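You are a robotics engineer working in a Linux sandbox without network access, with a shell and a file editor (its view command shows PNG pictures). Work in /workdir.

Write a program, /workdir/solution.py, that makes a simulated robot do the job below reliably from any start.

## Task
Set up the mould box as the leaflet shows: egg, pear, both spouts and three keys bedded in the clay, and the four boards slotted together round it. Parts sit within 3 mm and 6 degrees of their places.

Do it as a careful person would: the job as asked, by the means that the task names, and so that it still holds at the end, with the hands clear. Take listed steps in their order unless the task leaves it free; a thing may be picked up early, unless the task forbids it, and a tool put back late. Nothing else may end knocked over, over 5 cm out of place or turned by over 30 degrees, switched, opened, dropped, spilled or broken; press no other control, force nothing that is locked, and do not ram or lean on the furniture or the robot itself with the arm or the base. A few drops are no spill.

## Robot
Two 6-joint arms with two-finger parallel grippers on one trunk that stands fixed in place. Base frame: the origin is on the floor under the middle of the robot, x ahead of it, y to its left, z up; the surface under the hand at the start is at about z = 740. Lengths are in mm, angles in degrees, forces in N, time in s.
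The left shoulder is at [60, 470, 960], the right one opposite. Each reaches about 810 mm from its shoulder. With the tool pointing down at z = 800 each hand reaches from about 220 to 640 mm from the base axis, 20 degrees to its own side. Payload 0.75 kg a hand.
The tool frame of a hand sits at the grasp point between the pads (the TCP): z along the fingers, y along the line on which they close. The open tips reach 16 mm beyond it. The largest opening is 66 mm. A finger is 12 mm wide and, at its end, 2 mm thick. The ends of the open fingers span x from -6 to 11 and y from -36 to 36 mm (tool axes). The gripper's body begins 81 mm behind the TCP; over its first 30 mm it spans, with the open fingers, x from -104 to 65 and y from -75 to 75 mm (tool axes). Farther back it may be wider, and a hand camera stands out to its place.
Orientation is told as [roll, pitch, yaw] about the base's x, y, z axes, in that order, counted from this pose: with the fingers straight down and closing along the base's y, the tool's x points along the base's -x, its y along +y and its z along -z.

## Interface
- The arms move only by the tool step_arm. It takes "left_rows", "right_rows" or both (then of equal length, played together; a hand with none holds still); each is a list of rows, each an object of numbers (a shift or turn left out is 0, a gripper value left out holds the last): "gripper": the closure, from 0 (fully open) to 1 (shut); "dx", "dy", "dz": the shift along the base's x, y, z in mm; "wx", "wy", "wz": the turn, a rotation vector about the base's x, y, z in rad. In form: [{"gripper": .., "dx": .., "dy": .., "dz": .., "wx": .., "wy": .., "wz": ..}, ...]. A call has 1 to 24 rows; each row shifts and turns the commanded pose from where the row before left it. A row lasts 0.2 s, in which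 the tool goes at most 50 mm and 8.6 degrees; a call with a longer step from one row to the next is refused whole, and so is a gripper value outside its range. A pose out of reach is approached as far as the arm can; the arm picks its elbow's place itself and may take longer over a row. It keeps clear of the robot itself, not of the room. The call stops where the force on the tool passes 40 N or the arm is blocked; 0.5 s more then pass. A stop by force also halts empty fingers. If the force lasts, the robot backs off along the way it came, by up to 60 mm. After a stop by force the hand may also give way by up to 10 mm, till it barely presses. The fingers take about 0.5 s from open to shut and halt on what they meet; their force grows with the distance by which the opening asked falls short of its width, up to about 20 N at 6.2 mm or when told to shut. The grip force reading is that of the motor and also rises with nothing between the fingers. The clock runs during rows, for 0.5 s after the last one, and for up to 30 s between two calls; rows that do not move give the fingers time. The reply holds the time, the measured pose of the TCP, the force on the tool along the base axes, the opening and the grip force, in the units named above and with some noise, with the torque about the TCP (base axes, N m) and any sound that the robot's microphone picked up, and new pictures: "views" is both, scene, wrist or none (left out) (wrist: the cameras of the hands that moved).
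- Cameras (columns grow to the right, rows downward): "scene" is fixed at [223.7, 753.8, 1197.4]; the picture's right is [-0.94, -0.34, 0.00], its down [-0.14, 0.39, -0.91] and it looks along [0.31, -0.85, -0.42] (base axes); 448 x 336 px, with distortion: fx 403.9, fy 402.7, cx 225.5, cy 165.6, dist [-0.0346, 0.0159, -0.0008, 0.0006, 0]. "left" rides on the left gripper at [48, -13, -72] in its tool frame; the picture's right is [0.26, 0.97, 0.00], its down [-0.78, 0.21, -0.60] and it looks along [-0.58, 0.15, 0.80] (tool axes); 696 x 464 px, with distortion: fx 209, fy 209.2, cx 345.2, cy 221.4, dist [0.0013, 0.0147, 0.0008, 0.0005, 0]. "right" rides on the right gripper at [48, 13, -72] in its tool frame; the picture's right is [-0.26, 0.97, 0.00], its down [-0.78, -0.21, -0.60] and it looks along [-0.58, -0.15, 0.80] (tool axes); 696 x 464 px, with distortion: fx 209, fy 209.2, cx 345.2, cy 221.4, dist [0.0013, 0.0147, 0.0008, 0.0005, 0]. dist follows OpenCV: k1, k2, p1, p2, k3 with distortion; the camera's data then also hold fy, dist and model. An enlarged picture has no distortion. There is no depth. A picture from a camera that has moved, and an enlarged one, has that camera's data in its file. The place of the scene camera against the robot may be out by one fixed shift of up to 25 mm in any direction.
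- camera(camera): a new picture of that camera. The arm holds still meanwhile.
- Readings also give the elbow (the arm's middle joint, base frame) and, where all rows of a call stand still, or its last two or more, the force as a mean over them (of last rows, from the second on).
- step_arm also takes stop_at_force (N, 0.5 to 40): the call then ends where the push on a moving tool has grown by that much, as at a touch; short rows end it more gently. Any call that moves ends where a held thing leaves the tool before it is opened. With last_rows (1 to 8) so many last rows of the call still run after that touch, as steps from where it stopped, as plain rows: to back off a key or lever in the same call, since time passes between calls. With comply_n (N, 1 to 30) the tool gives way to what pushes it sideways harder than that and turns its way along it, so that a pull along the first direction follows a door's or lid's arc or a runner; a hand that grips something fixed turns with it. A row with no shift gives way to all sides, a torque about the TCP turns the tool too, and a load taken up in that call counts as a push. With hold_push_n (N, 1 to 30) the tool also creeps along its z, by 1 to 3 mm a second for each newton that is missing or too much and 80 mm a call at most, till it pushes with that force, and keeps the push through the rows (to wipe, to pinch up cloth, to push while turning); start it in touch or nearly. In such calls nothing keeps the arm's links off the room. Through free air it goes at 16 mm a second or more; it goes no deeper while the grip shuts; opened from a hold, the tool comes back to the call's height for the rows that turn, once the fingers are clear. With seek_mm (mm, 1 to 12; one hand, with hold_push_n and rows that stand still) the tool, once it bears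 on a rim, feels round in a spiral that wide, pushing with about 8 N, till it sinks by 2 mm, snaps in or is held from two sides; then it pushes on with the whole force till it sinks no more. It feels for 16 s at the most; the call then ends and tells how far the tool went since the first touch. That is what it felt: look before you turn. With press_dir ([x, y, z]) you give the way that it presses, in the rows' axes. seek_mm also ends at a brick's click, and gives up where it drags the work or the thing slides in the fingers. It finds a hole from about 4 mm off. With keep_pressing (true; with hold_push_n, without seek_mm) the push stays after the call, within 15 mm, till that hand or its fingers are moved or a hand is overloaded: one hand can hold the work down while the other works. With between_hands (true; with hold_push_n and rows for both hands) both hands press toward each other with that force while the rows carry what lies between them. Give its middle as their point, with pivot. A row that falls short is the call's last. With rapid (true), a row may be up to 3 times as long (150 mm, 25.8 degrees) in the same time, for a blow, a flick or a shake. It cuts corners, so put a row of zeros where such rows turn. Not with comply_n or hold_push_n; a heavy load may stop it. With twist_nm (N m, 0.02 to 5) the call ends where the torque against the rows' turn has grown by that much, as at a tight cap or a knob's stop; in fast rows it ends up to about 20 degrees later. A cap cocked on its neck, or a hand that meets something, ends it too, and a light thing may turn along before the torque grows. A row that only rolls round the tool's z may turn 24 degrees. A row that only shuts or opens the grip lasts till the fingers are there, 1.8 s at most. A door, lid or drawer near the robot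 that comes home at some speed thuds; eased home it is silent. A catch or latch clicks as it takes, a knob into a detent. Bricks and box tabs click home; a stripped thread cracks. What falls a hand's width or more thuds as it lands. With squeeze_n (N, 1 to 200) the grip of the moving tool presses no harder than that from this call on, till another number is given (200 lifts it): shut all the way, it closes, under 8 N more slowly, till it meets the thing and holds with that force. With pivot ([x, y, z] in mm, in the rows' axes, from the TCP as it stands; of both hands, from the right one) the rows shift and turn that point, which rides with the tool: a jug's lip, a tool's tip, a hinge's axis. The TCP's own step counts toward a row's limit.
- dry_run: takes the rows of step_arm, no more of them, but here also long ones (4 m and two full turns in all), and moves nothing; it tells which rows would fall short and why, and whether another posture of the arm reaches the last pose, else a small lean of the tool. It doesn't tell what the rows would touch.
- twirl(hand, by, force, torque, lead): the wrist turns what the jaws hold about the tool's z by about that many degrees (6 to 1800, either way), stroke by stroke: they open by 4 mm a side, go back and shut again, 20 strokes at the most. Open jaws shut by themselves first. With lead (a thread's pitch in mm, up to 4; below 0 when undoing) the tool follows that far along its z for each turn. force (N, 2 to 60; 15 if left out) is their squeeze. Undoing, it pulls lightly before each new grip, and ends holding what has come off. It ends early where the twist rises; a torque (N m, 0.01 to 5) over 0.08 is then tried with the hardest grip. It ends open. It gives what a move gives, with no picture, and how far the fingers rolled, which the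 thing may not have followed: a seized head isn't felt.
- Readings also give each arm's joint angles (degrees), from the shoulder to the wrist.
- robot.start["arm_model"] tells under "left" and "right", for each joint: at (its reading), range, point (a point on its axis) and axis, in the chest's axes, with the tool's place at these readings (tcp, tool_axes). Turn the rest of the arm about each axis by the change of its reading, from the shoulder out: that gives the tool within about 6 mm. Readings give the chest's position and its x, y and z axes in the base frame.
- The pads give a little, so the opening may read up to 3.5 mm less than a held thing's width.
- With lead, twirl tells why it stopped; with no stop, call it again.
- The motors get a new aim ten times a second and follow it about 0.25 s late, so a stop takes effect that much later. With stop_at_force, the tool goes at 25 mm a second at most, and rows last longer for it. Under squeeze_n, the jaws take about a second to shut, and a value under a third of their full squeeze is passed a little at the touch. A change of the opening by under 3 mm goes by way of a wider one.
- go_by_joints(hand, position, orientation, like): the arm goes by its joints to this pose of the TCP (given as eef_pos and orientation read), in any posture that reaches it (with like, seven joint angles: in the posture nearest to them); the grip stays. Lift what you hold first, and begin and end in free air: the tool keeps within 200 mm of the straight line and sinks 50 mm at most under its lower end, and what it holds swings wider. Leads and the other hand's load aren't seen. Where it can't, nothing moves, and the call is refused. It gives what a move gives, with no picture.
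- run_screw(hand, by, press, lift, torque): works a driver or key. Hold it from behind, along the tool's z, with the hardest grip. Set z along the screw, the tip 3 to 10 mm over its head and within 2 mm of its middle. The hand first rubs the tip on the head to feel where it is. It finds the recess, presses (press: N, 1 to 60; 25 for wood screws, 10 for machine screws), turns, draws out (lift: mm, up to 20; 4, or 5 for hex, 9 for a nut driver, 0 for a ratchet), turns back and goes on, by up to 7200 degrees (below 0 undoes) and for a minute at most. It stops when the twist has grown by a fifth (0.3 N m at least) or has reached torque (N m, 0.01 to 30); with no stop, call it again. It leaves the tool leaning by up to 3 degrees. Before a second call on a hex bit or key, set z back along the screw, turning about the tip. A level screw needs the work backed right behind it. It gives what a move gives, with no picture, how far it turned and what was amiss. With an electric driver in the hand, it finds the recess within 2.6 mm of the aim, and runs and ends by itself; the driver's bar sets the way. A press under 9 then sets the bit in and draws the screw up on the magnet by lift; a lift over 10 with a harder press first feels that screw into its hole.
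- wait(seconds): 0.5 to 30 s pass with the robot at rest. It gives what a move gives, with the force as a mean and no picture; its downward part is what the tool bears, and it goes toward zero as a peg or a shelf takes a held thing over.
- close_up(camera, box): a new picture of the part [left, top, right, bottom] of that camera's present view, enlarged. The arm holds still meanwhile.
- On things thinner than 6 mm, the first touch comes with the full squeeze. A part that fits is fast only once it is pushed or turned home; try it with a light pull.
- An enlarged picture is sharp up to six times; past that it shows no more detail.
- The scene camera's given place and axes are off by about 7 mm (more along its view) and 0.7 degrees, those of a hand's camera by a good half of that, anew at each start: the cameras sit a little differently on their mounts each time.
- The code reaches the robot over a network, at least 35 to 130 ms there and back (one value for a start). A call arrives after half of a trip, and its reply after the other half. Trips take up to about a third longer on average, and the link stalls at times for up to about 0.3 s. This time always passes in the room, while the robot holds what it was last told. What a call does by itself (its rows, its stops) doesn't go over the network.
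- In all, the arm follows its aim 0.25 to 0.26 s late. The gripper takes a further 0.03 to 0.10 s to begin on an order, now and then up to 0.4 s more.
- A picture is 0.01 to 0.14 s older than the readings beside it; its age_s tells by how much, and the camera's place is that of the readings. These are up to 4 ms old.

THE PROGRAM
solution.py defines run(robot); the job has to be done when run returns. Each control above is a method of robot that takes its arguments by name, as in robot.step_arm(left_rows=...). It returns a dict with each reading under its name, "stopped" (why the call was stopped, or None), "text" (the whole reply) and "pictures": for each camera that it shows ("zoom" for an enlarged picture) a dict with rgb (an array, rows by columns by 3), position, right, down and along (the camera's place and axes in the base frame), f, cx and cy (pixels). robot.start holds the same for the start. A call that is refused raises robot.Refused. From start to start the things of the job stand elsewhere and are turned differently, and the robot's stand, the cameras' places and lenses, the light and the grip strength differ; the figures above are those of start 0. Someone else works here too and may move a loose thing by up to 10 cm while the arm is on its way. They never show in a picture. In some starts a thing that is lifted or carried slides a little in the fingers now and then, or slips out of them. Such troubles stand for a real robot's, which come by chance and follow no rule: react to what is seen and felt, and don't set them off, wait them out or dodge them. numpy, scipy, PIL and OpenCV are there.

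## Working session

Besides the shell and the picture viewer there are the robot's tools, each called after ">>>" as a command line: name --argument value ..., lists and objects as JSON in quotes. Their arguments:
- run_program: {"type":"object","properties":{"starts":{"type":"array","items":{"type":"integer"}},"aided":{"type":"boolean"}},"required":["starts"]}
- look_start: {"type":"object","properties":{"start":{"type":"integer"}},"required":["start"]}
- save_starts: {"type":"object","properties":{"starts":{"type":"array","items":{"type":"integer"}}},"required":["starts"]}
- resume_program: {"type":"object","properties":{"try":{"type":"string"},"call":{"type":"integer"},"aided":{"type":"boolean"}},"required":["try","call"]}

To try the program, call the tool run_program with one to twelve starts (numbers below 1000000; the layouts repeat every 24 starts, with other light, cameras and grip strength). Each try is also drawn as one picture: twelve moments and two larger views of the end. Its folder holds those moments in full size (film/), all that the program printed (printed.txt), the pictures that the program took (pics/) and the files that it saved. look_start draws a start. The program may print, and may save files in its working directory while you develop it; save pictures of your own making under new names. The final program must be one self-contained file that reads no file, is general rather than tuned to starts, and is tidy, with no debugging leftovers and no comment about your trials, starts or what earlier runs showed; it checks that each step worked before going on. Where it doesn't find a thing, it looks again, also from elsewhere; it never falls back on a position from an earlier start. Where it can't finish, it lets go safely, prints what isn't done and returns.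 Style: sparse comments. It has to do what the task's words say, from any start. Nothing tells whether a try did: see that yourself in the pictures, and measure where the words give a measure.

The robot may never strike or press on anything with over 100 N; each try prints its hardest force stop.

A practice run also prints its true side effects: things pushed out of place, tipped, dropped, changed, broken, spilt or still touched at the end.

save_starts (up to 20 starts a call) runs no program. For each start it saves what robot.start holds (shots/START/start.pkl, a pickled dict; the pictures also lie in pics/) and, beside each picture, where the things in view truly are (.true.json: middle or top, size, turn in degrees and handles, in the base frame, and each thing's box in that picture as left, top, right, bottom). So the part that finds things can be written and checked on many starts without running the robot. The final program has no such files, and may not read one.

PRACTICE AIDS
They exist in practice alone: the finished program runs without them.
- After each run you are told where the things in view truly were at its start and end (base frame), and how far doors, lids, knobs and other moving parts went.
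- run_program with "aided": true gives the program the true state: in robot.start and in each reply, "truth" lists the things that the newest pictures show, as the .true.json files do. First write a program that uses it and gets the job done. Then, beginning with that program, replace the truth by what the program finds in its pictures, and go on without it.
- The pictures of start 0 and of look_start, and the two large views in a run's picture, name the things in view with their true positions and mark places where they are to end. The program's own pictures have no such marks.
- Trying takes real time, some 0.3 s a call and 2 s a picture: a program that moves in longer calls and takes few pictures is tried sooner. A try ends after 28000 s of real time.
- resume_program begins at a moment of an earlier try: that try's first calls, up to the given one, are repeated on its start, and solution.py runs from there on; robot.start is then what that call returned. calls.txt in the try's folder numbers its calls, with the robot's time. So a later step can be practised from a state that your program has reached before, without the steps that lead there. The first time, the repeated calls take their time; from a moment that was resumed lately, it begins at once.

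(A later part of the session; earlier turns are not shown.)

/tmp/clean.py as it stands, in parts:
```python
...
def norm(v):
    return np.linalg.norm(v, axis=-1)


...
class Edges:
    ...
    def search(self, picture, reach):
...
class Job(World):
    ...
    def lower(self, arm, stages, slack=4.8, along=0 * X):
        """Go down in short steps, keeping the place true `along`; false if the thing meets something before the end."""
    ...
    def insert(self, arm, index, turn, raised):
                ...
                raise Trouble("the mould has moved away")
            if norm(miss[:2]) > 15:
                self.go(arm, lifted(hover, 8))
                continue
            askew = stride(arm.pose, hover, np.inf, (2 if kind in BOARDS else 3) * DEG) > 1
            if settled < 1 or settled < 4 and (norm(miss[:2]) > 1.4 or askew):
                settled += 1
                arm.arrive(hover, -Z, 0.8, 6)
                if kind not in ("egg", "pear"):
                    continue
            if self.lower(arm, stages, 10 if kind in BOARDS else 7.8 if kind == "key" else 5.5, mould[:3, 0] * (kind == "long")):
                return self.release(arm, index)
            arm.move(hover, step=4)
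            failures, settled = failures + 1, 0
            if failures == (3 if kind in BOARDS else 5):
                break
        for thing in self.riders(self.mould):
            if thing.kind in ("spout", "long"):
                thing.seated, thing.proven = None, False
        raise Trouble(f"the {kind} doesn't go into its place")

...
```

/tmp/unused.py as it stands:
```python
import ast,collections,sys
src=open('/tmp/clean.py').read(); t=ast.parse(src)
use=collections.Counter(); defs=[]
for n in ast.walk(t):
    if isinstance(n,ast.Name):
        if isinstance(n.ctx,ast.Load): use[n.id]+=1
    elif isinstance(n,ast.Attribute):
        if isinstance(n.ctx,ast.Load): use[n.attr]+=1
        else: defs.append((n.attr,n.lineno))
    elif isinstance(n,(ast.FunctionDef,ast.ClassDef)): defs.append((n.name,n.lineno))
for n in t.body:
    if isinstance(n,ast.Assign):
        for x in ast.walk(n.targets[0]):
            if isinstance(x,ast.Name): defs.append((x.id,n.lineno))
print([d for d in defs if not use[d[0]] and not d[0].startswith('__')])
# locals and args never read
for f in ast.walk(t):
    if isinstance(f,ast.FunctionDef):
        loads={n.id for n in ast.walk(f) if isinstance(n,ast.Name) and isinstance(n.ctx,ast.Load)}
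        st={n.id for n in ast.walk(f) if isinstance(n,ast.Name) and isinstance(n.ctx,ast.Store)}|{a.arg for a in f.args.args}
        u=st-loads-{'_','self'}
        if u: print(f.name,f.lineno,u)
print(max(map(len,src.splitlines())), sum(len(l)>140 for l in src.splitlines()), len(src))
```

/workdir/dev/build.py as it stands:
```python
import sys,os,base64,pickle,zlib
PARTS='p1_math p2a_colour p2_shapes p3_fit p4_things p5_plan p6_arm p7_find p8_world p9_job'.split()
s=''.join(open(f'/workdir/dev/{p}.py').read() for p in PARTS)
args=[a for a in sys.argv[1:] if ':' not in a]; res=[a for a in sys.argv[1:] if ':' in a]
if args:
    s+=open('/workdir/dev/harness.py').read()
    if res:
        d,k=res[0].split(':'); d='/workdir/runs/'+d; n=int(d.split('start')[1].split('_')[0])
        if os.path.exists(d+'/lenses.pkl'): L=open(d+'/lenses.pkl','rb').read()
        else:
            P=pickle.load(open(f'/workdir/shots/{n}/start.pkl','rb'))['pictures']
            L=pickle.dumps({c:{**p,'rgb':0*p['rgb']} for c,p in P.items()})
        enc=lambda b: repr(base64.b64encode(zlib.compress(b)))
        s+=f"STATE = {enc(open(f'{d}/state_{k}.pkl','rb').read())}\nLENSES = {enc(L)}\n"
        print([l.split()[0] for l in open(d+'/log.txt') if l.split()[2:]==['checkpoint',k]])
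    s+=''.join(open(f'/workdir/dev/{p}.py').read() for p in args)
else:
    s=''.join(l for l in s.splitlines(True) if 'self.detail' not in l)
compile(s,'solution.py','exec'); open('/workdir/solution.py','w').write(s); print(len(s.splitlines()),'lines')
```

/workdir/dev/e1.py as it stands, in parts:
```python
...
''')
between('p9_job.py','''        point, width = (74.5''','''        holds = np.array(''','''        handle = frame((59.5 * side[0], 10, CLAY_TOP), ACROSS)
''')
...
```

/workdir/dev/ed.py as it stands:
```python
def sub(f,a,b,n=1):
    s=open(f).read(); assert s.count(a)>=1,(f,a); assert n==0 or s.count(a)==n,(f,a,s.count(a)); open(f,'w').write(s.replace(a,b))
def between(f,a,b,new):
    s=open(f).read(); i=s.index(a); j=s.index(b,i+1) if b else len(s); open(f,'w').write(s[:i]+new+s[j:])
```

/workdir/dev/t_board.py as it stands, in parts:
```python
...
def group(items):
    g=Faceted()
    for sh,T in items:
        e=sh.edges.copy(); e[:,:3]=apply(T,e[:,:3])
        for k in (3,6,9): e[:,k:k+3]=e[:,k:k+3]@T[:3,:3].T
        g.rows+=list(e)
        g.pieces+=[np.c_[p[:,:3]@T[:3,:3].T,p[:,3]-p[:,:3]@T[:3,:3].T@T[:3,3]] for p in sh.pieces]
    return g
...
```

>>> run_program --starts '[180,181,182,183,184,185,186,189,190,191]' --aided true

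```text
start 180: the program ran to its end; ended at 1204 s after 685 calls; force stops 0; side effects: none; picture: runs/044_start180/film.png
truly, at the start (base frame, mm): mould board middle [367.0, -25.0, 763.0], turned -7.0 degrees; clay egg middle [362.0, -335.0, 759.0], turned 56.0 degrees; pouring spout middle [474.0, -308.0, 774.0], turned -88.0 degrees; clay pear middle [571.0, -427.0, 757.0], turned -89.0 degrees; pouring spout middle [478.0, -418.0, 774.0], turned -88.0 degrees; mould key middle [340.0, -175.0, 753.0], turned -91.0 degrees; mould key middle [489.0, -168.0, 753.0], turned 167.0 degrees; mould key middle [620.0, -66.0, 753.0], turned 15.0 degrees; long board middle [482.0, 202.0, 788.0], turned -100.0 degrees; short board middle [527.0, 194.0, 788.0], turned -100.0 degrees; long board middle [572.0, 186.0, 788.0], turned -100.0 degrees; short board middle [618.0, 179.0, 788.0], turned -100.0 degrees; model rest middle [461.0, -334.0, 755.0], turned -88.0 degrees; key block middle [555.0, -285.0, 748.0], turned -90.0 degrees
truly, at the end (base frame, mm): mould board middle [367.0, -25.0, 763.0], turned -7.0 degrees; clay egg middle [337.0, -18.0, 786.0], turned -7.0 degrees; pouring spout middle [402.0, 16.0, 785.0], turned -7.0 degrees; clay pear middle [397.0, -28.0, 786.0], turned -7.0 degrees; pouring spout middle [342.0, 23.0, 785.0], turned -7.0 degrees; mould key middle [309.0, -62.0, 790.0], turned 161.0 degrees; mould key middle [372.0, 20.0, 790.0], turned -173.0 degrees; mould key middle [415.0, -74.0, 790.0], turned 58.0 degrees; long board middle [359.0, -87.0, 798.0], turned -7.0 degrees; short board middle [294.0, -16.0, 798.0], turned -97.0 degrees; long board middle [374.0, 38.0, 798.0], turned 173.0 degrees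; short board middle [439.0, -32.0, 798.0], turned -97.0 degrees; model rest middle [461.0, -336.0, 755.0], turned -88.0 degrees
Trying again: a pose is out of the right arm's reach
Trying again: the key is not in its place
Trying again: the key has moved
Trying again: the key has moved
Trying again: injected
Trying again: injected
Trying again: injected
Trying again: injected
DONE []
685 1204.0 220 cpu 147 MB 314

start 181: the program ran to its end; ended at 1804 s after 964 calls; force stops 0; side effects: none; picture: runs/044_start181/film.png
truly, at the start (base frame, mm): mould board middle [575.0, -58.0, 763.0], turned -92.0 degrees; clay egg middle [554.0, -405.0, 759.0], turned 30.0 degrees; pouring spout middle [424.0, -321.0, 774.0], turned -84.0 degrees; clay pear middle [390.0, -149.0, 757.0], turned 124.0 degrees; pouring spout middle [436.0, -430.0, 774.0], turned -84.0 degrees; mould key middle [383.0, -14.0, 753.0], turned 177.0 degrees; mould key middle [617.0, -304.0, 753.0], turned 49.0 degrees; mould key middle [286.0, -49.0, 753.0], turned 123.0 degrees; long board middle [466.0, 192.0, 788.0], turned -73.0 degrees; short board middle [510.0, 205.0, 788.0], turned -73.0 degrees; long board middle [554.0, 218.0, 788.0], turned -73.0 degrees; short board middle [598.0, 232.0, 788.0], turned -73.0 degrees; model rest middle [413.0, -347.0, 755.0], turned -84.0 degrees; key block middle [556.0, -294.0, 748.0], turned -83.0 degrees; board rack middle [532.0, 212.0, 754.0], turned -73.0 degrees
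truly, at the end (base frame, mm): mould board middle [543.0, -58.0, 763.0], turned -102.0 degrees; clay egg middle [552.0, -29.0, 786.0], turned -102.0 degrees; pouring spout middle [593.0, -38.0, 785.0], turned -100.0 degrees; clay pear middle [538.0, -88.0, 786.0], turned -102.0 degrees; pouring spout middle [581.0, -97.0, 785.0], turned -101.0 degrees; mould key middle [511.0, 3.0, 790.0], turned -125.0 degrees; mould key middle [586.0, -67.0, 790.0], turned 36.0 degrees; mould key middle [490.0, -102.0, 790.0], turned 76.0 degrees; long board middle [605.0, -70.0, 798.0], turned -101.0 degrees; short board middle [529.0, -130.0, 798.0], turned 169.0 degrees; long board middle [482.0, -45.0, 798.0], turned -101.0 degrees; short board middle [558.0, 13.0, 798.0], turned 169.0 degrees; model rest middle [413.0, -346.0, 755.0], turned -84.0 degrees
Trying again: injected
Trying again: injected
Trying again: injected
Trying again: injected
Trying again: no hand can take the short
Trying again: no hand can take the short
Trying again: no hand can take the short
Trying again: the short is not in the hand
Trying again: the short is not in the hand
Trying again: the short doesn't go into its place
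DONE []
964 1804.3 297 cpu 229 MB 349

start 182: the program ran to its end; ended at 1068 s after 619 calls; force stops 0; side effects: none; picture: runs/044_start182/film.png
truly, at the start (base frame, mm): mould board middle [532.0, -53.0, 763.0], turned 102.0 degrees; clay egg middle [299.0, -373.0, 759.0], turned 110.0 degrees; pouring spout middle [446.0, -289.0, 774.0], turned -89.0 degrees; clay pear middle [338.0, -67.0, 757.0], turned 16.0 degrees; pouring spout middle [448.0, -399.0, 774.0], turned -89.0 degrees; mould key middle [369.0, -460.0, 753.0], turned 124.0 degrees; mould key middle [309.0, -132.0, 753.0], turned 25.0 degrees; mould key middle [644.0, -241.0, 753.0], turned -4.0 degrees; long board middle [292.0, 226.0, 788.0], turned -109.0 degrees; short board middle [335.0, 211.0, 788.0], turned -109.0 degrees; long board middle [379.0, 195.0, 788.0], turned -109.0 degrees; short board middle [422.0, 180.0, 788.0], turned -109.0 degrees; board rack middle [357.0, 203.0, 754.0], turned -109.0 degrees; model rest middle [433.0, -314.0, 755.0], turned -89.0 degrees; key block middle [555.0, -285.0, 748.0], turned -90.0 degrees
truly, at the end (base frame, mm): mould board middle [486.0, -59.0, 763.0], turned 100.0 degrees; clay egg middle [489.0, -89.0, 786.0], turned 103.0 degrees; pouring spout middle [439.0, -37.0, 785.0], turned 100.0 degrees; clay pear middle [480.0, -30.0, 786.0], turned 100.0 degrees; pouring spout middle [449.0, -96.0, 785.0], turned 100.0 degrees; mould key middle [520.0, 2.0, 790.0], turned 108.0 degrees; mould key middle [443.0, -66.0, 790.0], turned -23.0 degrees; long board middle [548.0, -49.0, 798.0], turned -80.0 degrees; short board middle [499.0, -132.0, 798.0], turned 10.0 degrees; long board middle [424.0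, -70.0, 798.0], turned -80.0 degrees; short board middle [474.0, 12.0, 798.0], turned 10.0 degrees; model rest middle [430.0, -316.0, 755.0], turned -90.0 degrees
Trying again: injected
Trying again: injected
Trying again: injected
Trying again: injected
Trying again: the short has moved
DONE []
619 1068.2 195 cpu 114 MB 307

start 183: the program ran to its end; ended at 1971 s after 1064 calls; force stops 0; side effects: mld long is still touched; picture: runs/044_start183/film.png
truly, at the start (base frame, mm): mould board middle [432.0, -28.0, 763.0], turned 89.0 degrees; clay egg middle [404.0, -392.0, 759.0], turned -27.0 degrees; pouring spout middle [465.0, -297.0, 774.0], turned -79.0 degrees; clay pear middle [677.0, -341.0, 757.0], turned -175.0 degrees; pouring spout middle [485.0, -405.0, 774.0], turned -79.0 degrees; mould key middle [653.0, -155.0, 753.0], turned -47.0 degrees; mould key middle [556.0, -183.0, 753.0], turned -166.0 degrees; mould key middle [641.0, -443.0, 753.0], turned -102.0 degrees; long board middle [390.0, 223.0, 788.0], turned -94.0 degrees; short board middle [436.0, 220.0, 788.0], turned -94.0 degrees; long board middle [482.0, 217.0, 788.0], turned -94.0 degrees; short board middle [528.0, 214.0, 788.0], turned -94.0 degrees; board rack middle [459.0, 219.0, 754.0], turned -94.0 degrees; model rest middle [456.0, -324.0, 755.0], turned -79.0 degrees; key block middle [605.0, -285.0, 748.0], turned -90.0 degrees
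truly, at the end (base frame, mm): mould board middle [432.0, -28.0, 763.0], turned 89.0 degrees; clay egg middle [429.0, -58.0, 786.0], turned 90.0 degrees; pouring spout middle [388.0, 3.0, 785.0], turned 89.0 degrees; clay pear middle [432.0, 2.0, 786.0], turned 90.0 degrees; pouring spout middle [387.0, -57.0, 785.0], turned 89.0 degrees; mould key middle [474.0, -82.0, 790.0], turned -68.0 degrees; mould key middle [388.0, -28.0, 790.0], turned -113.0 degrees; mould key middle [476.0, 25.0, 790.0], turned -32.0 degrees; long board middle [509.0, -19.0, 858.0], turned 90.0 degrees; short board middle [402.0, -177.0, 780.0], turned -179.0 degrees; long board middle [369.0, -28.0, 798.0], turned 89.0 degrees; short board middle [439.0, 48.0, 815.0], turned 3.0 degrees; key block middle [605.0, -285.0, 748.0], turned -90.0 degrees; board rack middle [462.0, 239.0, 754.0], turned -106.0 degrees; model rest middle [455.0, -322.0, 755.0], turned -79.0 degrees; leaflet middle [857.0, -75.0, 873.0], turned -76.0 degrees
Trying again: injected
Trying again: the long doesn't go into its place
Trying again: the spout is not in its place
Trying again: injected
Trying again: injected
Trying again: the short is not where it was
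Trying again: injected
Trying again: something is in the right hand's way
Trying again: the short is not in the hand
Trying again: no clear way for the right hand
Trying again: the mould doesn't show clearly
Trying again: the mould doesn't show clearly
Trying again: the short doesn't go into its place
Trying again: the long is not in its place
Trying again: the right arm stopped: stopped in row 8 (right hand): the held thing left the tool; the commanded pose is now the measured one
Trying again: the long has turned in the fingers
enough: the long has turned in the fingers
1064 1970.3 342 cpu 288 MB 360

start 184: the program ran to its end; ended at 1624 s after 838 calls; force stops 0; side effects: none; picture: runs/044_start184/film.png
truly, at the start (base frame, mm): mould board middle [503.0, 5.0, 763.0], turned -4.0 degrees; clay egg middle [587.0, -347.0, 759.0], turned 95.0 degrees; pouring spout middle [477.0, -220.0, 774.0], turned -84.0 degrees; clay pear middle [424.0, -385.0, 757.0], turned -145.0 degrees; pouring spout middle [489.0, -329.0, 774.0], turned -84.0 degrees; mould key middle [337.0, -30.0, 753.0], turned 73.0 degrees; mould key middle [612.0, -217.0, 753.0], turned -48.0 degrees; mould key middle [341.0, -115.0, 753.0], turned -79.0 degrees; long board middle [488.0, 292.0, 788.0], turned -113.0 degrees; short board middle [530.0, 274.0, 788.0], turned -113.0 degrees; long board middle [572.0, 256.0, 788.0], turned -113.0 degrees; short board middle [615.0, 238.0, 788.0], turned -113.0 degrees; model rest middle [466.0, -246.0, 755.0], turned -84.0 degrees; key block middle [555.0, -235.0, 748.0], turned -90.0 degrees
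truly, at the end (base frame, mm): mould board middle [469.0, 27.0, 763.0], turned -4.0 degrees; clay egg middle [439.0, 32.0, 786.0], turned -6.0 degrees; pouring spout middle [442.0, 74.0, 785.0], turned -4.0 degrees; clay pear middle [499.0, 25.0, 786.0], turned -4.0 degrees; pouring spout middle [502.0, 69.0, 785.0], turned -4.0 degrees; mould key middle [472.0, 71.0, 790.0], turned 60.0 degrees; mould key middle [412.0, -13.0, 790.0], turned 4.0 degrees; mould key middle [519.0, -21.0, 790.0], turned 10.0 degrees; long board middle [472.0, 90.0, 798.0], turned 176.0 degrees; short board middle [541.0, 22.0, 798.0], turned -94.0 degrees; long board middle [463.0, -36.0, 798.0], turned 176.0 degrees; short board middle [395.0, 32.0, 798.0], turned -94.0 degrees
Trying again: the right arm stopped: stopped in row 8 (right hand): the held thing left the tool; the commanded pose is now the measured one
Trying again: the right arm stopped: stopped in row 9 (right hand): the held thing left the tool; the commanded pose is now the measured one
Trying again: injected
Trying again: injected
Trying again: the long can't be put down as it is held
Trying again: injected
Trying again: injected
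Trying again: the short is not in the hand
Trying again: the left arm stopped: stopped in row 1 (left hand): the held thing left the tool; the commanded pose is now the measured one
DONE []
838 1624.1 272 cpu 237 MB 384

start 185: the program ran to its end; ended at 1103 s after 631 calls; force stops 0; side effects: none; picture: runs/044_start185/film.png
truly, at the start (base frame, mm): mould board middle [597.0, -57.0, 763.0], turned -88.0 degrees; clay egg middle [433.0, -366.0, 759.0], turned -153.0 degrees; pouring spout middle [511.0, -303.0, 774.0], turned -90.0 degrees; clay pear middle [584.0, -427.0, 757.0], turned 105.0 degrees; pouring spout middle [510.0, -413.0, 774.0], turned -90.0 degrees; mould key middle [387.0, -72.0, 753.0], turned 43.0 degrees; mould key middle [361.0, -306.0, 753.0], turned 166.0 degrees; mould key middle [339.0, -156.0, 753.0], turned -112.0 degrees; long board middle [421.0, 131.0, 788.0], turned -61.0 degrees; short board middle [461.0, 153.0, 788.0], turned -61.0 degrees; long board middle [501.0, 175.0, 788.0], turned -61.0 degrees; short board middle [541.0, 198.0, 788.0], turned -61.0 degrees; board rack middle [481.0, 164.0, 754.0], turned -61.0 degrees; model rest middle [497.0, -328.0, 755.0], turned -90.0 degrees; key block middle [605.0, -285.0, 748.0], turned -90.0 degrees
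truly, at the end (base frame, mm): mould board middle [511.0, -74.0, 763.0], turned -89.0 degrees; clay egg middle [513.0, -44.0, 786.0], turned -89.0 degrees; pouring spout middle [554.0, -44.0, 785.0], turned -89.0 degrees; clay pear middle [512.0, -105.0, 787.0], turned -88.0 degrees; pouring spout middle [557.0, -104.0, 785.0], turned -89.0 degrees; mould key middle [467.0, -21.0, 790.0], turned 46.0 degrees; mould key middle [556.0, -73.0, 790.0], turned -153.0 degrees; long board middle [449.0, -76.0, 798.0], turned 91.0 degrees; short board middle [513.0, -147.0, 798.0], turned -178.0 degrees; long board middle [575.0, -72.0, 798.0], turned -89.0 degrees; short board middle [510.0, -1.0, 798.0], turned -178.0 degrees
Trying again: injected
Trying again: injected
Trying again: the right arm stopped: stopped in row 3 (right hand): the held thing left the tool; the commanded pose is now the measured one
Trying again: injected
Trying again: injected
DONE []
631 1103.1 205 cpu 137 MB 315

start 186: the program ran to its end; ended at 1252 s after 724 calls; force stops 0; side effects: none; picture: runs/044_start186/film.png
truly, at the start (base frame, mm): mould board middle [399.0, 46.0, 763.0], turned 180.0 degrees; clay egg middle [611.0, -328.0, 759.0], turned -84.0 degrees; pouring spout middle [491.0, -192.0, 774.0], turned -92.0 degrees; clay pear middle [417.0, -87.0, 757.0], turned -169.0 degrees; pouring spout middle [488.0, -302.0, 774.0], turned -92.0 degrees; mould key middle [501.0, -394.0, 753.0], turned -49.0 degrees; mould key middle [680.0, -287.0, 753.0], turned 34.0 degrees; mould key middle [736.0, -224.0, 753.0], turned -103.0 degrees; long board middle [579.0, 293.0, 788.0], turned -109.0 degrees; short board middle [622.0, 278.0, 788.0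], turned -109.0 degrees; long board middle [666.0, 263.0, 788.0], turned -109.0 degrees; short board middle [709.0, 247.0, 788.0], turned -109.0 degrees; model rest middle [477.0, -217.0, 755.0], turned -92.0 degrees; key block middle [605.0, -185.0, 748.0], turned -90.0 degrees
truly, at the end (base frame, mm): mould board middle [399.0, 46.0, 763.0], turned 180.0 degrees; clay egg middle [429.0, 43.0, 786.0], turned 180.0 degrees; pouring spout middle [429.0, 1.0, 785.0], turned 180.0 degrees; clay pear middle [369.0, 46.0, 786.0], turned -180.0 degrees; pouring spout middle [369.0, 1.0, 785.0], turned 180.0 degrees; mould key middle [399.0, 3.0, 790.0], turned -33.0 degrees; mould key middle [453.0, 90.0, 790.0], turned -43.0 degrees; long board middle [399.0, 109.0, 798.0], turned 180.0 degrees; short board middle [472.0, 46.0, 798.0], turned 90.0 degrees; long board middle [400.0, -17.0, 798.0], turned 0.0 degrees; short board middle [326.0, 47.0, 798.0], turned -90.0 degrees
Trying again: injected
Trying again: the long doesn't go into its place
Trying again: injected
Trying again: injected
Trying again: injected
DONE []
724 1251.7 229 cpu 146 MB 334

start 189: the program ran to its end; ended at 1128 s after 658 calls; force stops 0; side effects: none; picture: runs/044_start189/film.png
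truly, at the start (base frame, mm): mould board middle [512.0, 6.0, 763.0], turned -176.0 degrees; clay egg middle [573.0, -398.0, 759.0], turned 6.0 degrees; pouring spout middle [438.0, -289.0, 774.0], turned -94.0 degrees; clay pear middle [326.0, -497.0, 757.0], turned 127.0 degrees; pouring spout middle [430.0, -399.0, 774.0], turned -94.0 degrees; mould key middle [624.0, -225.0, 753.0], turned 12.0 degrees; mould key middle [303.0, 70.0, 753.0], turned -154.0 degrees; mould key middle [523.0, -129.0, 753.0], turned -73.0 degrees; long board middle [431.0, 287.0, 788.0], turned -118.0 degrees; short board middle [472.0, 265.0, 788.0], turned -118.0 degrees; long board middle [513.0, 244.0, 788.0], turned -118.0 degrees; short board middle [554.0, 223.0, 788.0], turned -118.0 degrees; model rest middle [423.0, -313.0, 755.0], turned -94.0 degrees; key block middle [555.0, -235.0, 748.0], turned -90.0 degrees; board rack middle [493.0, 255.0, 754.0], turned -118.0 degrees
truly, at the end (base frame, mm): mould board middle [432.0, 25.0, 763.0], turned 177.0 degrees; clay egg middle [462.0, 21.0, 786.0], turned 177.0 degrees; pouring spout middle [460.0, -20.0, 785.0], turned 177.0 degrees; clay pear middle [402.0, 26.0, 786.0], turned 176.0 degrees; pouring spout middle [400.0, -16.0, 785.0], turned 177.0 degrees; mould key middle [488.0, 66.0, 790.0], turned 5.0 degrees; mould key middle [380.0, 71.0, 790.0], turned -164.0 degrees; mould key middle [429.0, -19.0, 790.0], turned -59.0 degrees; long board middle [435.0, 88.0, 798.0], turned 177.0 degrees; short board middle [505.0, 21.0, 798.0], turned 87.0 degrees; long board middle [429.0, -38.0, 798.0], turned 177.0 degrees; short board middle [359.0, 29.0, 798.0], turned -93.0 degrees; model rest middle [421.0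, -315.0, 755.0], turned -95.0 degrees
Trying again: injected
Trying again: injected
Trying again: injected
Trying again: the short doesn't show in the hand
Trying again: injected
DONE []
658 1128.5 201 cpu 120 MB 325

start 190: the program ran to its end; ended at 1120 s after 646 calls; force stops 0; side effects: none; picture: runs/044_start190/film.png
truly, at the start (base frame, mm): mould board middle [541.0, -27.0, 763.0], turned 174.0 degrees; clay egg middle [695.0, -277.0, 759.0], turned 167.0 degrees; pouring spout middle [435.0, -275.0, 774.0], turned -101.0 degrees; clay pear middle [539.0, -367.0, 757.0], turned -177.0 degrees; pouring spout middle [414.0, -383.0, 774.0], turned -101.0 degrees; mould key middle [336.0, -33.0, 753.0], turned -23.0 degrees; mould key middle [448.0, -463.0, 753.0], turned 138.0 degrees; mould key middle [376.0, -114.0, 753.0], turned 47.0 degrees; long board middle [336.0, 260.0, 788.0], turned -97.0 degrees; short board middle [381.0, 255.0, 788.0], turned -97.0 degrees; long board middle [427.0, 249.0, 788.0], turned -97.0 degrees; short board middle [473.0, 244.0, 788.0], turned -97.0 degrees; model rest middle [417.0, -297.0, 755.0], turned -101.0 degrees; board rack middle [404.0, 252.0, 754.0], turned -97.0 degrees; key block middle [591.0, -235.0, 748.0], turned -99.0 degrees
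truly, at the end (base frame, mm): mould board middle [424.0, 24.0, 763.0], turned 165.0 degrees; clay egg middle [452.0, 14.0, 786.0], turned 164.0 degrees; pouring spout middle [384.0, -11.0, 785.0], turned 165.0 degrees; clay pear middle [395.0, 32.0, 786.0], turned 165.0 degrees; pouring spout middle [442.0, -25.0, 785.0], turned 165.0 degrees; mould key middle [384.0, 81.0, 790.0], turned 39.0 degrees; mould key middle [413.0, -19.0, 790.0], turned 80.0 degrees; mould key middle [488.0, 53.0, 790.0], turned -43.0 degrees; long board middle [407.0, -36.0, 798.0], turned -15.0 degrees; short board middle [494.0, 6.0, 798.0], turned 75.0 degrees; long board middle [440.0, 86.0, 798.0], turned -15.0 degrees; short board middle [353.0, 44.0, 798.0], turned -105.0 degrees; model rest middle [416.0, -297.0, 755.0], turned -101.0 degrees
Trying again: no hand can take the key
Trying again: injected
Trying again: injected
Trying again: injected
Trying again: the short can't be put down as it is held
Trying again: injected
DONE []
646 1119.6 212 cpu 142 MB 329

start 191: the program ran to its end; ended at 1259 s after 710 calls; force stops 0; side effects: none; picture: runs/044_start191/film.png
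truly, at the start (base frame, mm): mould board middle [376.0, 7.0, 763.0], turned -21.0 degrees; clay egg middle [455.0, -227.0, 760.0], turned -89.0 degrees; pouring spout middle [429.0, -290.0, 774.0], turned -77.0 degrees; clay pear middle [594.0, 58.0, 757.0], turned 26.0 degrees; pouring spout middle [453.0, -397.0, 774.0], turned -77.0 degrees; mould key middle [302.0, -165.0, 753.0], turned 108.0 degrees; mould key middle [613.0, -207.0, 753.0], turned -31.0 degrees; mould key middle [679.0, -267.0, 753.0], turned -159.0 degrees; long board middle [490.0, 306.0, 788.0], turned -113.0 degrees; short board middle [532.0, 288.0, 788.0], turned -113.0 degrees; long board middle [574.0, 271.0, 788.0], turned -113.0 degrees; short board middle [617.0, 253.0, 788.0], turned -113.0 degrees; board rack middle [553.0, 279.0, 754.0], turned -113.0 degrees; model rest middle [421.0, -317.0, 755.0], turned -77.0 degrees; key block middle [516.0, -260.0, 748.0], turned -77.0 degrees
truly, at the end (base frame, mm): mould board middle [376.0, 7.0, 763.0], turned -21.0 degrees; clay egg middle [349.0, 20.0, 786.0], turned -21.0 degrees; pouring spout middle [364.0, 58.0, 785.0], turned -21.0 degrees; clay pear middle [405.0, -3.0, 786.0], turned -21.0 degrees; pouring spout middle [420.0, 38.0, 785.0], turned -21.0 degrees; mould key middle [392.0, 48.0, 790.0], turned -40.0 degrees; mould key middle [412.0, -53.0, 790.0], turned 7.0 degrees; mould key middle [310.0, -15.0, 790.0], turned -3.0 degrees; long board middle [397.0, 66.0, 798.0], turned 160.0 degrees; short board middle [445.0, -19.0, 798.0], turned -110.0 degrees; long board middle [355.0, -52.0, 798.0], turned 160.0 degrees; short board middle [307.0, 32.0, 798.0], turned 70.0 degrees; model rest middle [420.0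, -317.0, 755.0], turned -77.0 degrees
Trying again: the egg has moved
Trying again: injected
Trying again: no clear way for the left hand
Trying again: injected
Trying again: the left arm stopped: stopped in row 20 (left hand): the held thing left the tool; the commanded pose is now the measured one
Trying again: the long is not in the hand
Trying again: no clear way for the left hand
Trying again: injected
Trying again: injected
DONE []
710 1259.0 219 cpu 142 MB 320
```

```bash
cd /workdir; cp clean_042.py solution.py; ./L 044_start183 "TROUBLE|INJECT|hunt |plan |set [789]|set 10|deliv" 330 99999 185 | cut -c1-185 | head -70; echo == 180; ./L 044_start180 "TROUBLE|INJECT|hunt |plan |set [456]|lower|pressed" 200 380 185 | head -30
```

```text
339 521 delivery station 0 of 1 raised 0.00 at [367.8 -19.2 831.6] lean 14 to -93 camx -91
340 523 INJECT drop long at [396.6 80.8 891.9] from mould 9 16
343 526 TROUBLE injected
347 529 hunt first long
350 533 hunt long 2 0.88 1538.90 [315.4 133. 758.3] y [-0.28, 0.04, 0.96] z [-0.95, 0.15, -0.28] truth [[316.0, 131.0, 756.0], 106), [482.0, 217.0, 788.0], 0)]
350 533 === plan 7 long left cost 0.43 1 at [481.9 225.2 822.8] lean 14 to -94 camx -94
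359 554 delivery station 0 of 1 raised 0.00 at [367.9 -17.6 829.8] lean 14 to -94 camx -91
402 628 TROUBLE the long doesn't go into its place
403 630 delivery station 14 of 45 raised 0.00 at [301.3 -65.2 807.2] lean 24 to -89 camx -91
428 667 TROUBLE the spout is not in its place
434 679 hunt first spout
437 682 hunt spout 2 1.00 233.89 [370.6 8.8 787.2] y [-0.29, 0.9, 0.32] z [-0.73, 0.01, -0.69] truth [[372.0, 6.0, 786.0], 44), [389.0, -57.0, 785.0], 20)]
437 682 === plan 3 spout left cost 5.74 1 at [360.4 8.5 797.8] lean 29 to 3 camx -0
446 708 delivery station 0 of 1 raised 6.65 at [386.1 7.2 800. ] lean 19 to -134 camx -4
505 789 === plan 7 long right cost 0.08 1 at [302.4 -79.7 816.2] lean 7 to -90 camx 90
516 817 delivery station 0 of 1 raised 0.00 at [367.9 -26.9 832.7] lean 7 to 88 camx -91
539 856 set 7 long True 0.77 off [0.5 0.4 1.1] turn 0.36 2
539 856 === plan 8 long right cost 45.66 46 at [279.6 51.3 766.3] lean 16 to -9 camx 171
548 881 delivery station 39 of 46 raised 0.00 at [ 504.3 -520.2 757.4] lean 0 to -174 camx -90
549 885 INJECT drop long at [445.2 -59.3 899.5] from mould 16 37
552 888 TROUBLE injected
556 892 hunt first long
559 896 hunt long 2 0.83 1842.93 [563.9 -70.1 773.3] y [-0.26, 0.01, -0.97] z [-0.43, -0.9, 0.11] truth [[564.0, -71.0, 771.0], 84), [369.0, -27.0, 798.0], 0)]
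559 896 === plan 8 long right cost 23.97 47 at [479.5 -58.3 808.3] lean 40 to 80 camx -128
567 920 delivery station 29 of 47 raised 0.00 at [ 342.1 -400.6 811.3] lean 46 to -120 camx -120
576 938 === plan 8 long right cost 1.86 1 at [ 419.1 -462.8 812.8] lean 28 to 150 camx 150
585 955 delivery station 0 of 1 raised 0.00 at [495.3 -36. 828.6] lean 28 to 91 camx 89
607 989 set 8 long True 0.82 off [0.3 0. 0.2] turn 0.55 2
607 989 === plan 9 short left cost 0.32 1 at [435.7 228.6 822.8] lean 14 to -94 camx -94
618 1014 delivery station 0 of 1 raised 0.00 at [423.9 46.3 830. ] lean 14 to -3 camx -1
619 1019 INJECT drop short at [442.8 166.1 896.1] from mould 19 46
622 1022 TROUBLE injected
626 1025 hunt first short
629 1028 hunt short 2 0.86 1629.85 [475.2 193.3 812.4] y [0.43, -0.03, -0.9] z [-0.14, 0.98, -0.1] truth [[476.0, 190.0, 811.0], 96), [527.0, 213.0, 788.0], 4)]
629 1028 === plan 9 short left cost 18.16 47 at [529.4 252.7 818. ] lean 42 to -94 camx -94
637 1052 delivery station 20 of 47 raised 0.00 at [417.9 458.4 811.1] lean 43 to -90 camx -90
646 1069 === plan 9 short left cost 0.32 1 at [418.1 425.3 814.8] lean 14 to -90 camx -90
655 1084 delivery station 0 of 1 raised 0.00 at [422.6 46.1 831.5] lean 14 to -0 camx -1
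687 1143 set 9 short True 0.75 off [-0.4 -0.2 -0.1] turn 0.17 2
687 1143 === plan 10 short left cost 29.90 47 at [541.1 196.5 853. ] lean 55 to -60 camx -106
691 1159 TROUBLE the short is not where it was
698 1173 hunt first short
703 1187 hunt short 2 0.83 1484.04 [465. 149. 758.] y [-0.08, -0.37, 0.93] z [0.09, 0.92, 0.37] truth [[465.0, 149.0, 760.0], 66), [433.0, 45.0, 798.0], 0)]
703 1187 === plan 10 short left cost 19.70 47 at [538.8 124.3 766.7] lean 28 to -92 camx 82
711 1210 delivery station 21 of 47 raised 0.00 at [231.9 72.9 767.2] lean 40 to -150 camx -150
712 1213 INJECT drop short at [397.2 88. 933.9] from mould 11 31
715 1216 TROUBLE injected
721 1228 hunt first short
724 1231 hunt short 2 0.92 1309.29 [330.8 148.1 745.4] y [0.0, 0.01, -1.0] z [0.24, -0.97, -0.01] truth [[332.0, 148.0, 744.0], 90), [433.0, 45.0, 798.0], 1)]
724 1231 === plan 10 short right cost 30.70 46 at [253.5 142. 756.2] lean 50 to 104 camx -75
729 1250 TROUBLE something is in the right hand's way
731 1254 === plan 10 short right cost 33.90 46 at [255.3 142.4 754. ] lean 37 to 103 camx 104
740 1280 TROUBLE the short is not in the hand
749 1297 hunt first short
752 1301 hunt short 2 0.89 1349.68 [337.5 152. 743.9] y [-0.01, -0.01, -1.0] z [0.12, -0.99, 0.01] truth [[338.0, 150.0, 744.0], 90), [434.0, 56.0, 813.0], 0)]
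752 1301 === plan 10 short right cost 34.73 46 at [260.2 156.3 755.8] lean 49 to 97 camx -84
763 1334 delivery station 18 of 46 raised 0.00 at [ 402.9 -343.8 768.8] lean 39 to 180 camx -179
763 1334 TROUBLE no clear way for the right hand
764 1337 delivery station 18 of 46 raised 0.00 at [ 402.9 -343.8 768.8] lean 39 to 180 camx -179
777 1363 === plan 10 short right cost 0.00 1 at [ 389.2 -417.5 816. ] lean 0 to 0 camx -90
785 1383 delivery station 0 of 1 raised 0.00 at [ 426.9 -100.1 832.8] lean 1 to 146 camx -0
789 1394 TROUBLE the mould doesn't show clearly
789 1394 delivery station 1 of 46 raised 0.00 at [ 398.6 -176.4 814.8] lean 1 to 147 camx 0
798 1411 === plan 10 short right cost 0.00 1 at [ 400.1 -175.1 816. ] lean 0 to 0 camx -0
806 1423 delivery station 0 of 1 raised 0.00 at [424.5 -99.8 831.7] lean 1 to -175 camx -1
811 1437 TROUBLE the mould doesn't show clearly
811 1437 delivery station 1 of 46 raised 0.00 at [ 396.3 -176.2 813.7] lean 1 to -175 camx 0
820 1455 === plan 10 short right cost 0.00 1 at [ 405.3 -175.7 816. ] lean 0 to 0 camx 180
829 1480 delivery station 0 of 1 raised 0.00 at [432.5 -99.4 832.9] lean 1 to -36 camx 180
912 1652 TROUBLE the short doesn't go into its place
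== 180
235 401 lower True miss ([-1.9, -5.7, -4.3], (1.6777155815947495)) [-1.1 -5.2 1.4] [-1.1 -5. 6.9] F [-3.2 -6.1 15.2]
236 403 TROUBLE a pose is out of the right arm's reach
243 409 set 4 key None 0.18 off [-0.4 4.3 -0.5] turn 0.45 2
247 412 set 4 key None 0.12 off [1.8 2.4 0.2] turn 0.64 2
247 412 TROUBLE the key is not in its place
261 436 === plan 4 key right cost 0.21 1 at [ 480.5 -173.2 767. ] lean 5 to 60 camx 60
282 471 lower True miss ([0.6, -0.2, -0.3], (0.22262988499573422)) [ 0.2 -0.2 -0.2] [0.4 0.3 1. ] F [0.9 0.4 2.9]
288 476 set 4 key True 1.00 off [0.6 0.3 0.5] turn 3.83 2
288 476 === plan 5 key right cost 3.13 1 at [605. -75.6 765. ] lean 35 to 44 camx 44
306 500 lower True miss ([0.5, -0.1, -0.4], (0.7784366577221142)) [-0.1 0.2 -0.5] [0.2 0.2 1.8] F [ 0.1 -2.3 6.1]
312 504 set 5 key True 0.89 off [0.2 0.1 0.1] turn 1.93 2
312 504 === plan 6 key left cost 11.40 40 at [408.4 217.5 762.7] lean 47 to 61 camx -82
315 520 TROUBLE the key has moved
317 524 === plan 6 key left cost 15.44 40 at [413.7 228.2 762.3] lean 11 to 10 camx 91
321 538 TROUBLE the key has moved
323 542 === plan 6 key left cost 14.30 40 at [408.8 216.9 762.6] lean 43 to 58 camx -84
347 588 lower True miss ([-0. , -0.3, -0.1], (0.99635888496648)) [ 0.7 0.1 -0.5] [ 0.5 -0.2 1.6] F [-2.3 5.2 3.6]
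353 592 set 6 key True 0.85 off [0.2 0.2 0.2] turn 3.45 2
364 605 set 4 key True 0.87 off [0.5 0. 0.6] turn 2.56 2
365 605 set 5 key True 0.90 off [ 0.1 -0.2 0.9] turn 1.51 2
366 605 set 6 key True 0.97 off [ 0.3 -0.4 0.4] turn 1.48 2
```

```bash
cd /workdir; ./L 044_start180 "plan |deliv|arrive|held|lower" 190 236 235 | head -30; echo; echo "lowers with a large miss:"; for d in runs/03[5-8]_* runs/04[0134]_*; do grep -a "lower .* miss (" $d/log.txt 2>/dev/null | python3 -c "
import sys,re,numpy as np
for l in sys.stdin:
    m=re.search(r'miss \(array\(\[([^\]]*)\]\)',l)
    if not m: continue
    v=np.array([float(x) for x in m.group(1).split(',')])
    if np.hypot(v[0],v[1])>2.2: print('$d'[5:],l.split()[0],l.split()[3],v)
"; done | head -50
```

```text
193 338 held key 1 0.76 64.16 gap 17.50 at [5.4 0.1 9.1] axis [0.086, -0.007, -0.996] shift [ 1.7 -0. -3. -0. 0.1 -0. ] one [-0.3 1.2 3. ] 1.99
193 338 delivery station 0 of 1 raised 3.61 at [364. 9.3 798.6] lean 5 to 82 camx 78
197 342 held key 2 0.82 168.39 gap 17.50 at [5.1 0.2 9.1] axis [-0.14, 0.013, -0.99] shift [ 0.7 0.1 0.4 1.2 13. 0.8] one [0.8 0.6 2.8] 3.79
203 356 arrive False [-0.1 -0.8 0. ] [-1.9 -2.6 -3.7] [ 0.3 -0.5 -2.7] [-0.4 -2.1 -1. ] way [ 1. 1. 1. 1. -1. 1.] trim [0.0, 1.24, -2.0, 0.03, 1.4, 0.22]
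206 356 held key 2 0.77 171.45 gap 17.50 at [5.2 0.3 9.4] axis [-0.14, 0.012, -0.99] shift [ 0. 0. 0.3 -0. -0. 0. ] one [0.5 1.2 2.5] 1.44
212 370 arrive False [-1.4 -5.3 -4.4] [-2.5 -4.4 -4.5] [-0.7 -7.8 -4.5] [-4.1 -4.5 -4.8] way [ 1. 1. 1. 1. -1. 1.] trim [0.09, 2.0, -2.0, 0.18, 1.8, 0.07]
215 370 held key 2 0.77 173.29 gap 17.50 at [5.2 0.4 9.3] axis [-0.141, 0.012, -0.99] shift [ 0. 0.2 0.2 -0. 0.1 0.1] one [0.5 1.4 2.7] 1.48
221 384 arrive False [-2.8 -4.9 -4.3] [-1.3 -8. -4. ] [-4.1 -5.4 -4. ] [-4.4 -6.1 -4.2] way [ 1. 1. 1. 1. -1. 1.] trim [0.1, 2.0, -2.0, 0.09, 2.0, 0.11]
224 384 held key 2 0.78 170.53 gap 17.50 at [5.2 0.4 9.1] axis [-0.142, 0.011, -0.99] shift [ 0. 0.1 0. -0.1 0.1 0.1] one [0.5 1.5 2.7] 1.38
230 398 arrive False [-2.5 -5.9 -3.8] [-3.5 -5.9 -4.1] [-1.6 -4.9 -4.1] [-1.5 -5. -4.2] way [ 1. 1. 1. 1. -1. 1.] trim [0.18, 2.0, -2.0, 0.24, 1.74, 0.22]
233 398 held key 2 0.77 170.55 gap 17.50 at [5.2 0.4 9.1] axis [-0.141, 0.013, -0.99] shift [ 0. 0.1 -0. -0. 0.1 0. ] one [0.5 1.3 2.4] 2.52
235 401 lower True miss ([-1.9, -5.7, -4.3], (1.6777155815947495)) [-1.1 -5.2 1.4] [-1.1 -5. 6.9] F [-3.2 -6.1 15.2]

lowers with a large miss:
035_start108 74 True [-1.9  1.3  6. ]
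035_start113 120 True [-2.  -1.1  6.1]
035_start116 113 True [2.5 1.5 6.8]
035_start117 121 True [-0.3 -2.5  7.4]
035_start99 115 True [ 2.9 -0.6  4.8]
037_start119 101 True [-1.  -2.   7.1]
037_start122 87 True [-2.9  1.   4.6]
037_start122 130 True [2.  2.6 5.2]
037_start123 103 True [-1.   3.5  7.3]
037_start123 136 True [ 2.  -1.4  2.9]
037_start131 99 True [0.5 3.6 6.9]
038_start140 136 True [3.5 2.3 6.6]
038_start140 163 True [-3.5 -0.9  5.9]
038_start141 134 True [-0.1  2.5  8. ]
038_start144 104 True [1.9 1.4 5.3]
038_start145 144 True [ 2.9 -0.9  7.8]
038_start146 118 True [4.  2.8 5.6]
038_start149 91 True [0.6 3.2 5.5]
040_start152 97 True [-1.9  2.1  5.2]
040_start153 98 True [1.7 2.1 4.8]
040_start154 127 True [2.7 0.9 3.4]
040_start155 97 True [1.7 2.2 4.6]
040_start156 76 True [-2.   2.1  5.6]
041_start160 165 True [2.  1.  7.2]
041_start164 148 True [-3.8  1.5  6.8]
041_start165 97 True [-0.3  2.4  6.6]
041_start165 121 True [-2.8  1.4  5.8]
041_start169 98 True [0.5 3.  4.7]
041_start169 144 True [1.3 4.8 5.2]
043_start178 126 True [0.8 2.7 4.6]
044_start180 235 True [-1.9 -5.7 -4.3]
044_start183 70 True [-2.6  0.3  3.4]
044_start183 884 False [ 3.3  0.7 -1.9]
044_start183 911 False [-2.3 -0.3  3.2]
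044_start183 982 True [1.3 2.2 2.4]
044_start185 95 True [ 2.1 -1.3  6. ]
044_start189 129 True [-0.   3.   6.2]
```

```bash
cd /workdir/dev; cat > /tmp/e.py <<'E'
from ed import *
sub('p9_job.py','''                if kind not in ("egg", "pear"):
                    continue
            if self.lower(''','''                if kind not in ("egg", "pear"):
                    continue
            elif norm(miss[:2]) > 4:
                break
            if self.lower(''')
E
PYTHONPATH=. python3 /tmp/e.py; cd ..; python3 dev/build.py; cp solution.py /tmp/clean.py; python3 /tmp/unused.py; diff clean_042.py solution.py; grep -n "#" solution.py | cut -c1-150 | head -50; grep -nE "open\(|pickle|truth|detail|os\.|import " solution.py
```

```text
2290 lines
[('run', 2282)]
139 0 114948
1956a1957,1958
>             elif norm(miss[:2]) > 4:
>                 break
27:# ---------------------------------------------------------------- geometry
107:# -------------------------------------------------------------- kinematics
144:# ------------------------------------------------------------------ colours
146:# For warmth, greenness and brightness: from, to, and how softly the range ends.
188:# ------------------------------------------------------------------ shapes
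346:# ---------------------------------------------------------- picture fitting
512:# ------------------------------------------------------- the things of the job
550:# Small parts turn about z, which runs to the blunt end, the spout's wide end or the key's dome.
610:# The leaflet's order, in the mould's frame.
616:# How a small part rests on a flat top: the height of its middle, and its axis' rise.
640:# ----------------------------------------------------------------- the gripper
643:# A finger's sections: z, x from and to, and its inner and outer y beyond half the opening.
691:# ------------------------------------------------------------------- planning
694:# Where a thing is pinched: the place on its axis, its width there, and how far the tips reach past it.
697:# From how far beyond and above its place a thing comes down.
699:# The hand turned half round, with the pads where they were.
842:# --------------------------------------------------------------------- an arm
844:# How far each soft joint trails its command, and how far it gives to each newton metre.
1072:# -------------------------------------------------------------- finding things
1076:# Seen from above: material, level, and patches (x from, to, y from, to, weight).
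1289:# ------------------------------------------------------ what the robot knows
1291:# Where the hands look out from: x, y to the hand's own side, z, and the lean.
1358:    # Calibration
1456:    # Taking stock
1617:    # Close looks
1716:# --------------------------------------------------------------------- the job
1720:# The way down into a place, as (outward, up) from it and the lower edge's outward swing.
1721:# A long board comes in over its batten and feels its way along the clay; a short one swings past the clay's edge.
1725:# About where a thing is left for a new grip.
1727:# How far the mould or the rack may be drawn nearer and how much askew, and what speaks against it.
1734:    # Planning
1814:    # Handling
1970:    # Sliding things
2124:    # Checking
2170:    # The whole
6:import collections
7:import contextlib
8:import functools
9:import itertools
11:import cv2
12:import numpy as np
13:from scipy.optimize import least_squares
14:from scipy.spatial import ConvexHull
15:from scipy.spatial.transform import Rotation
```

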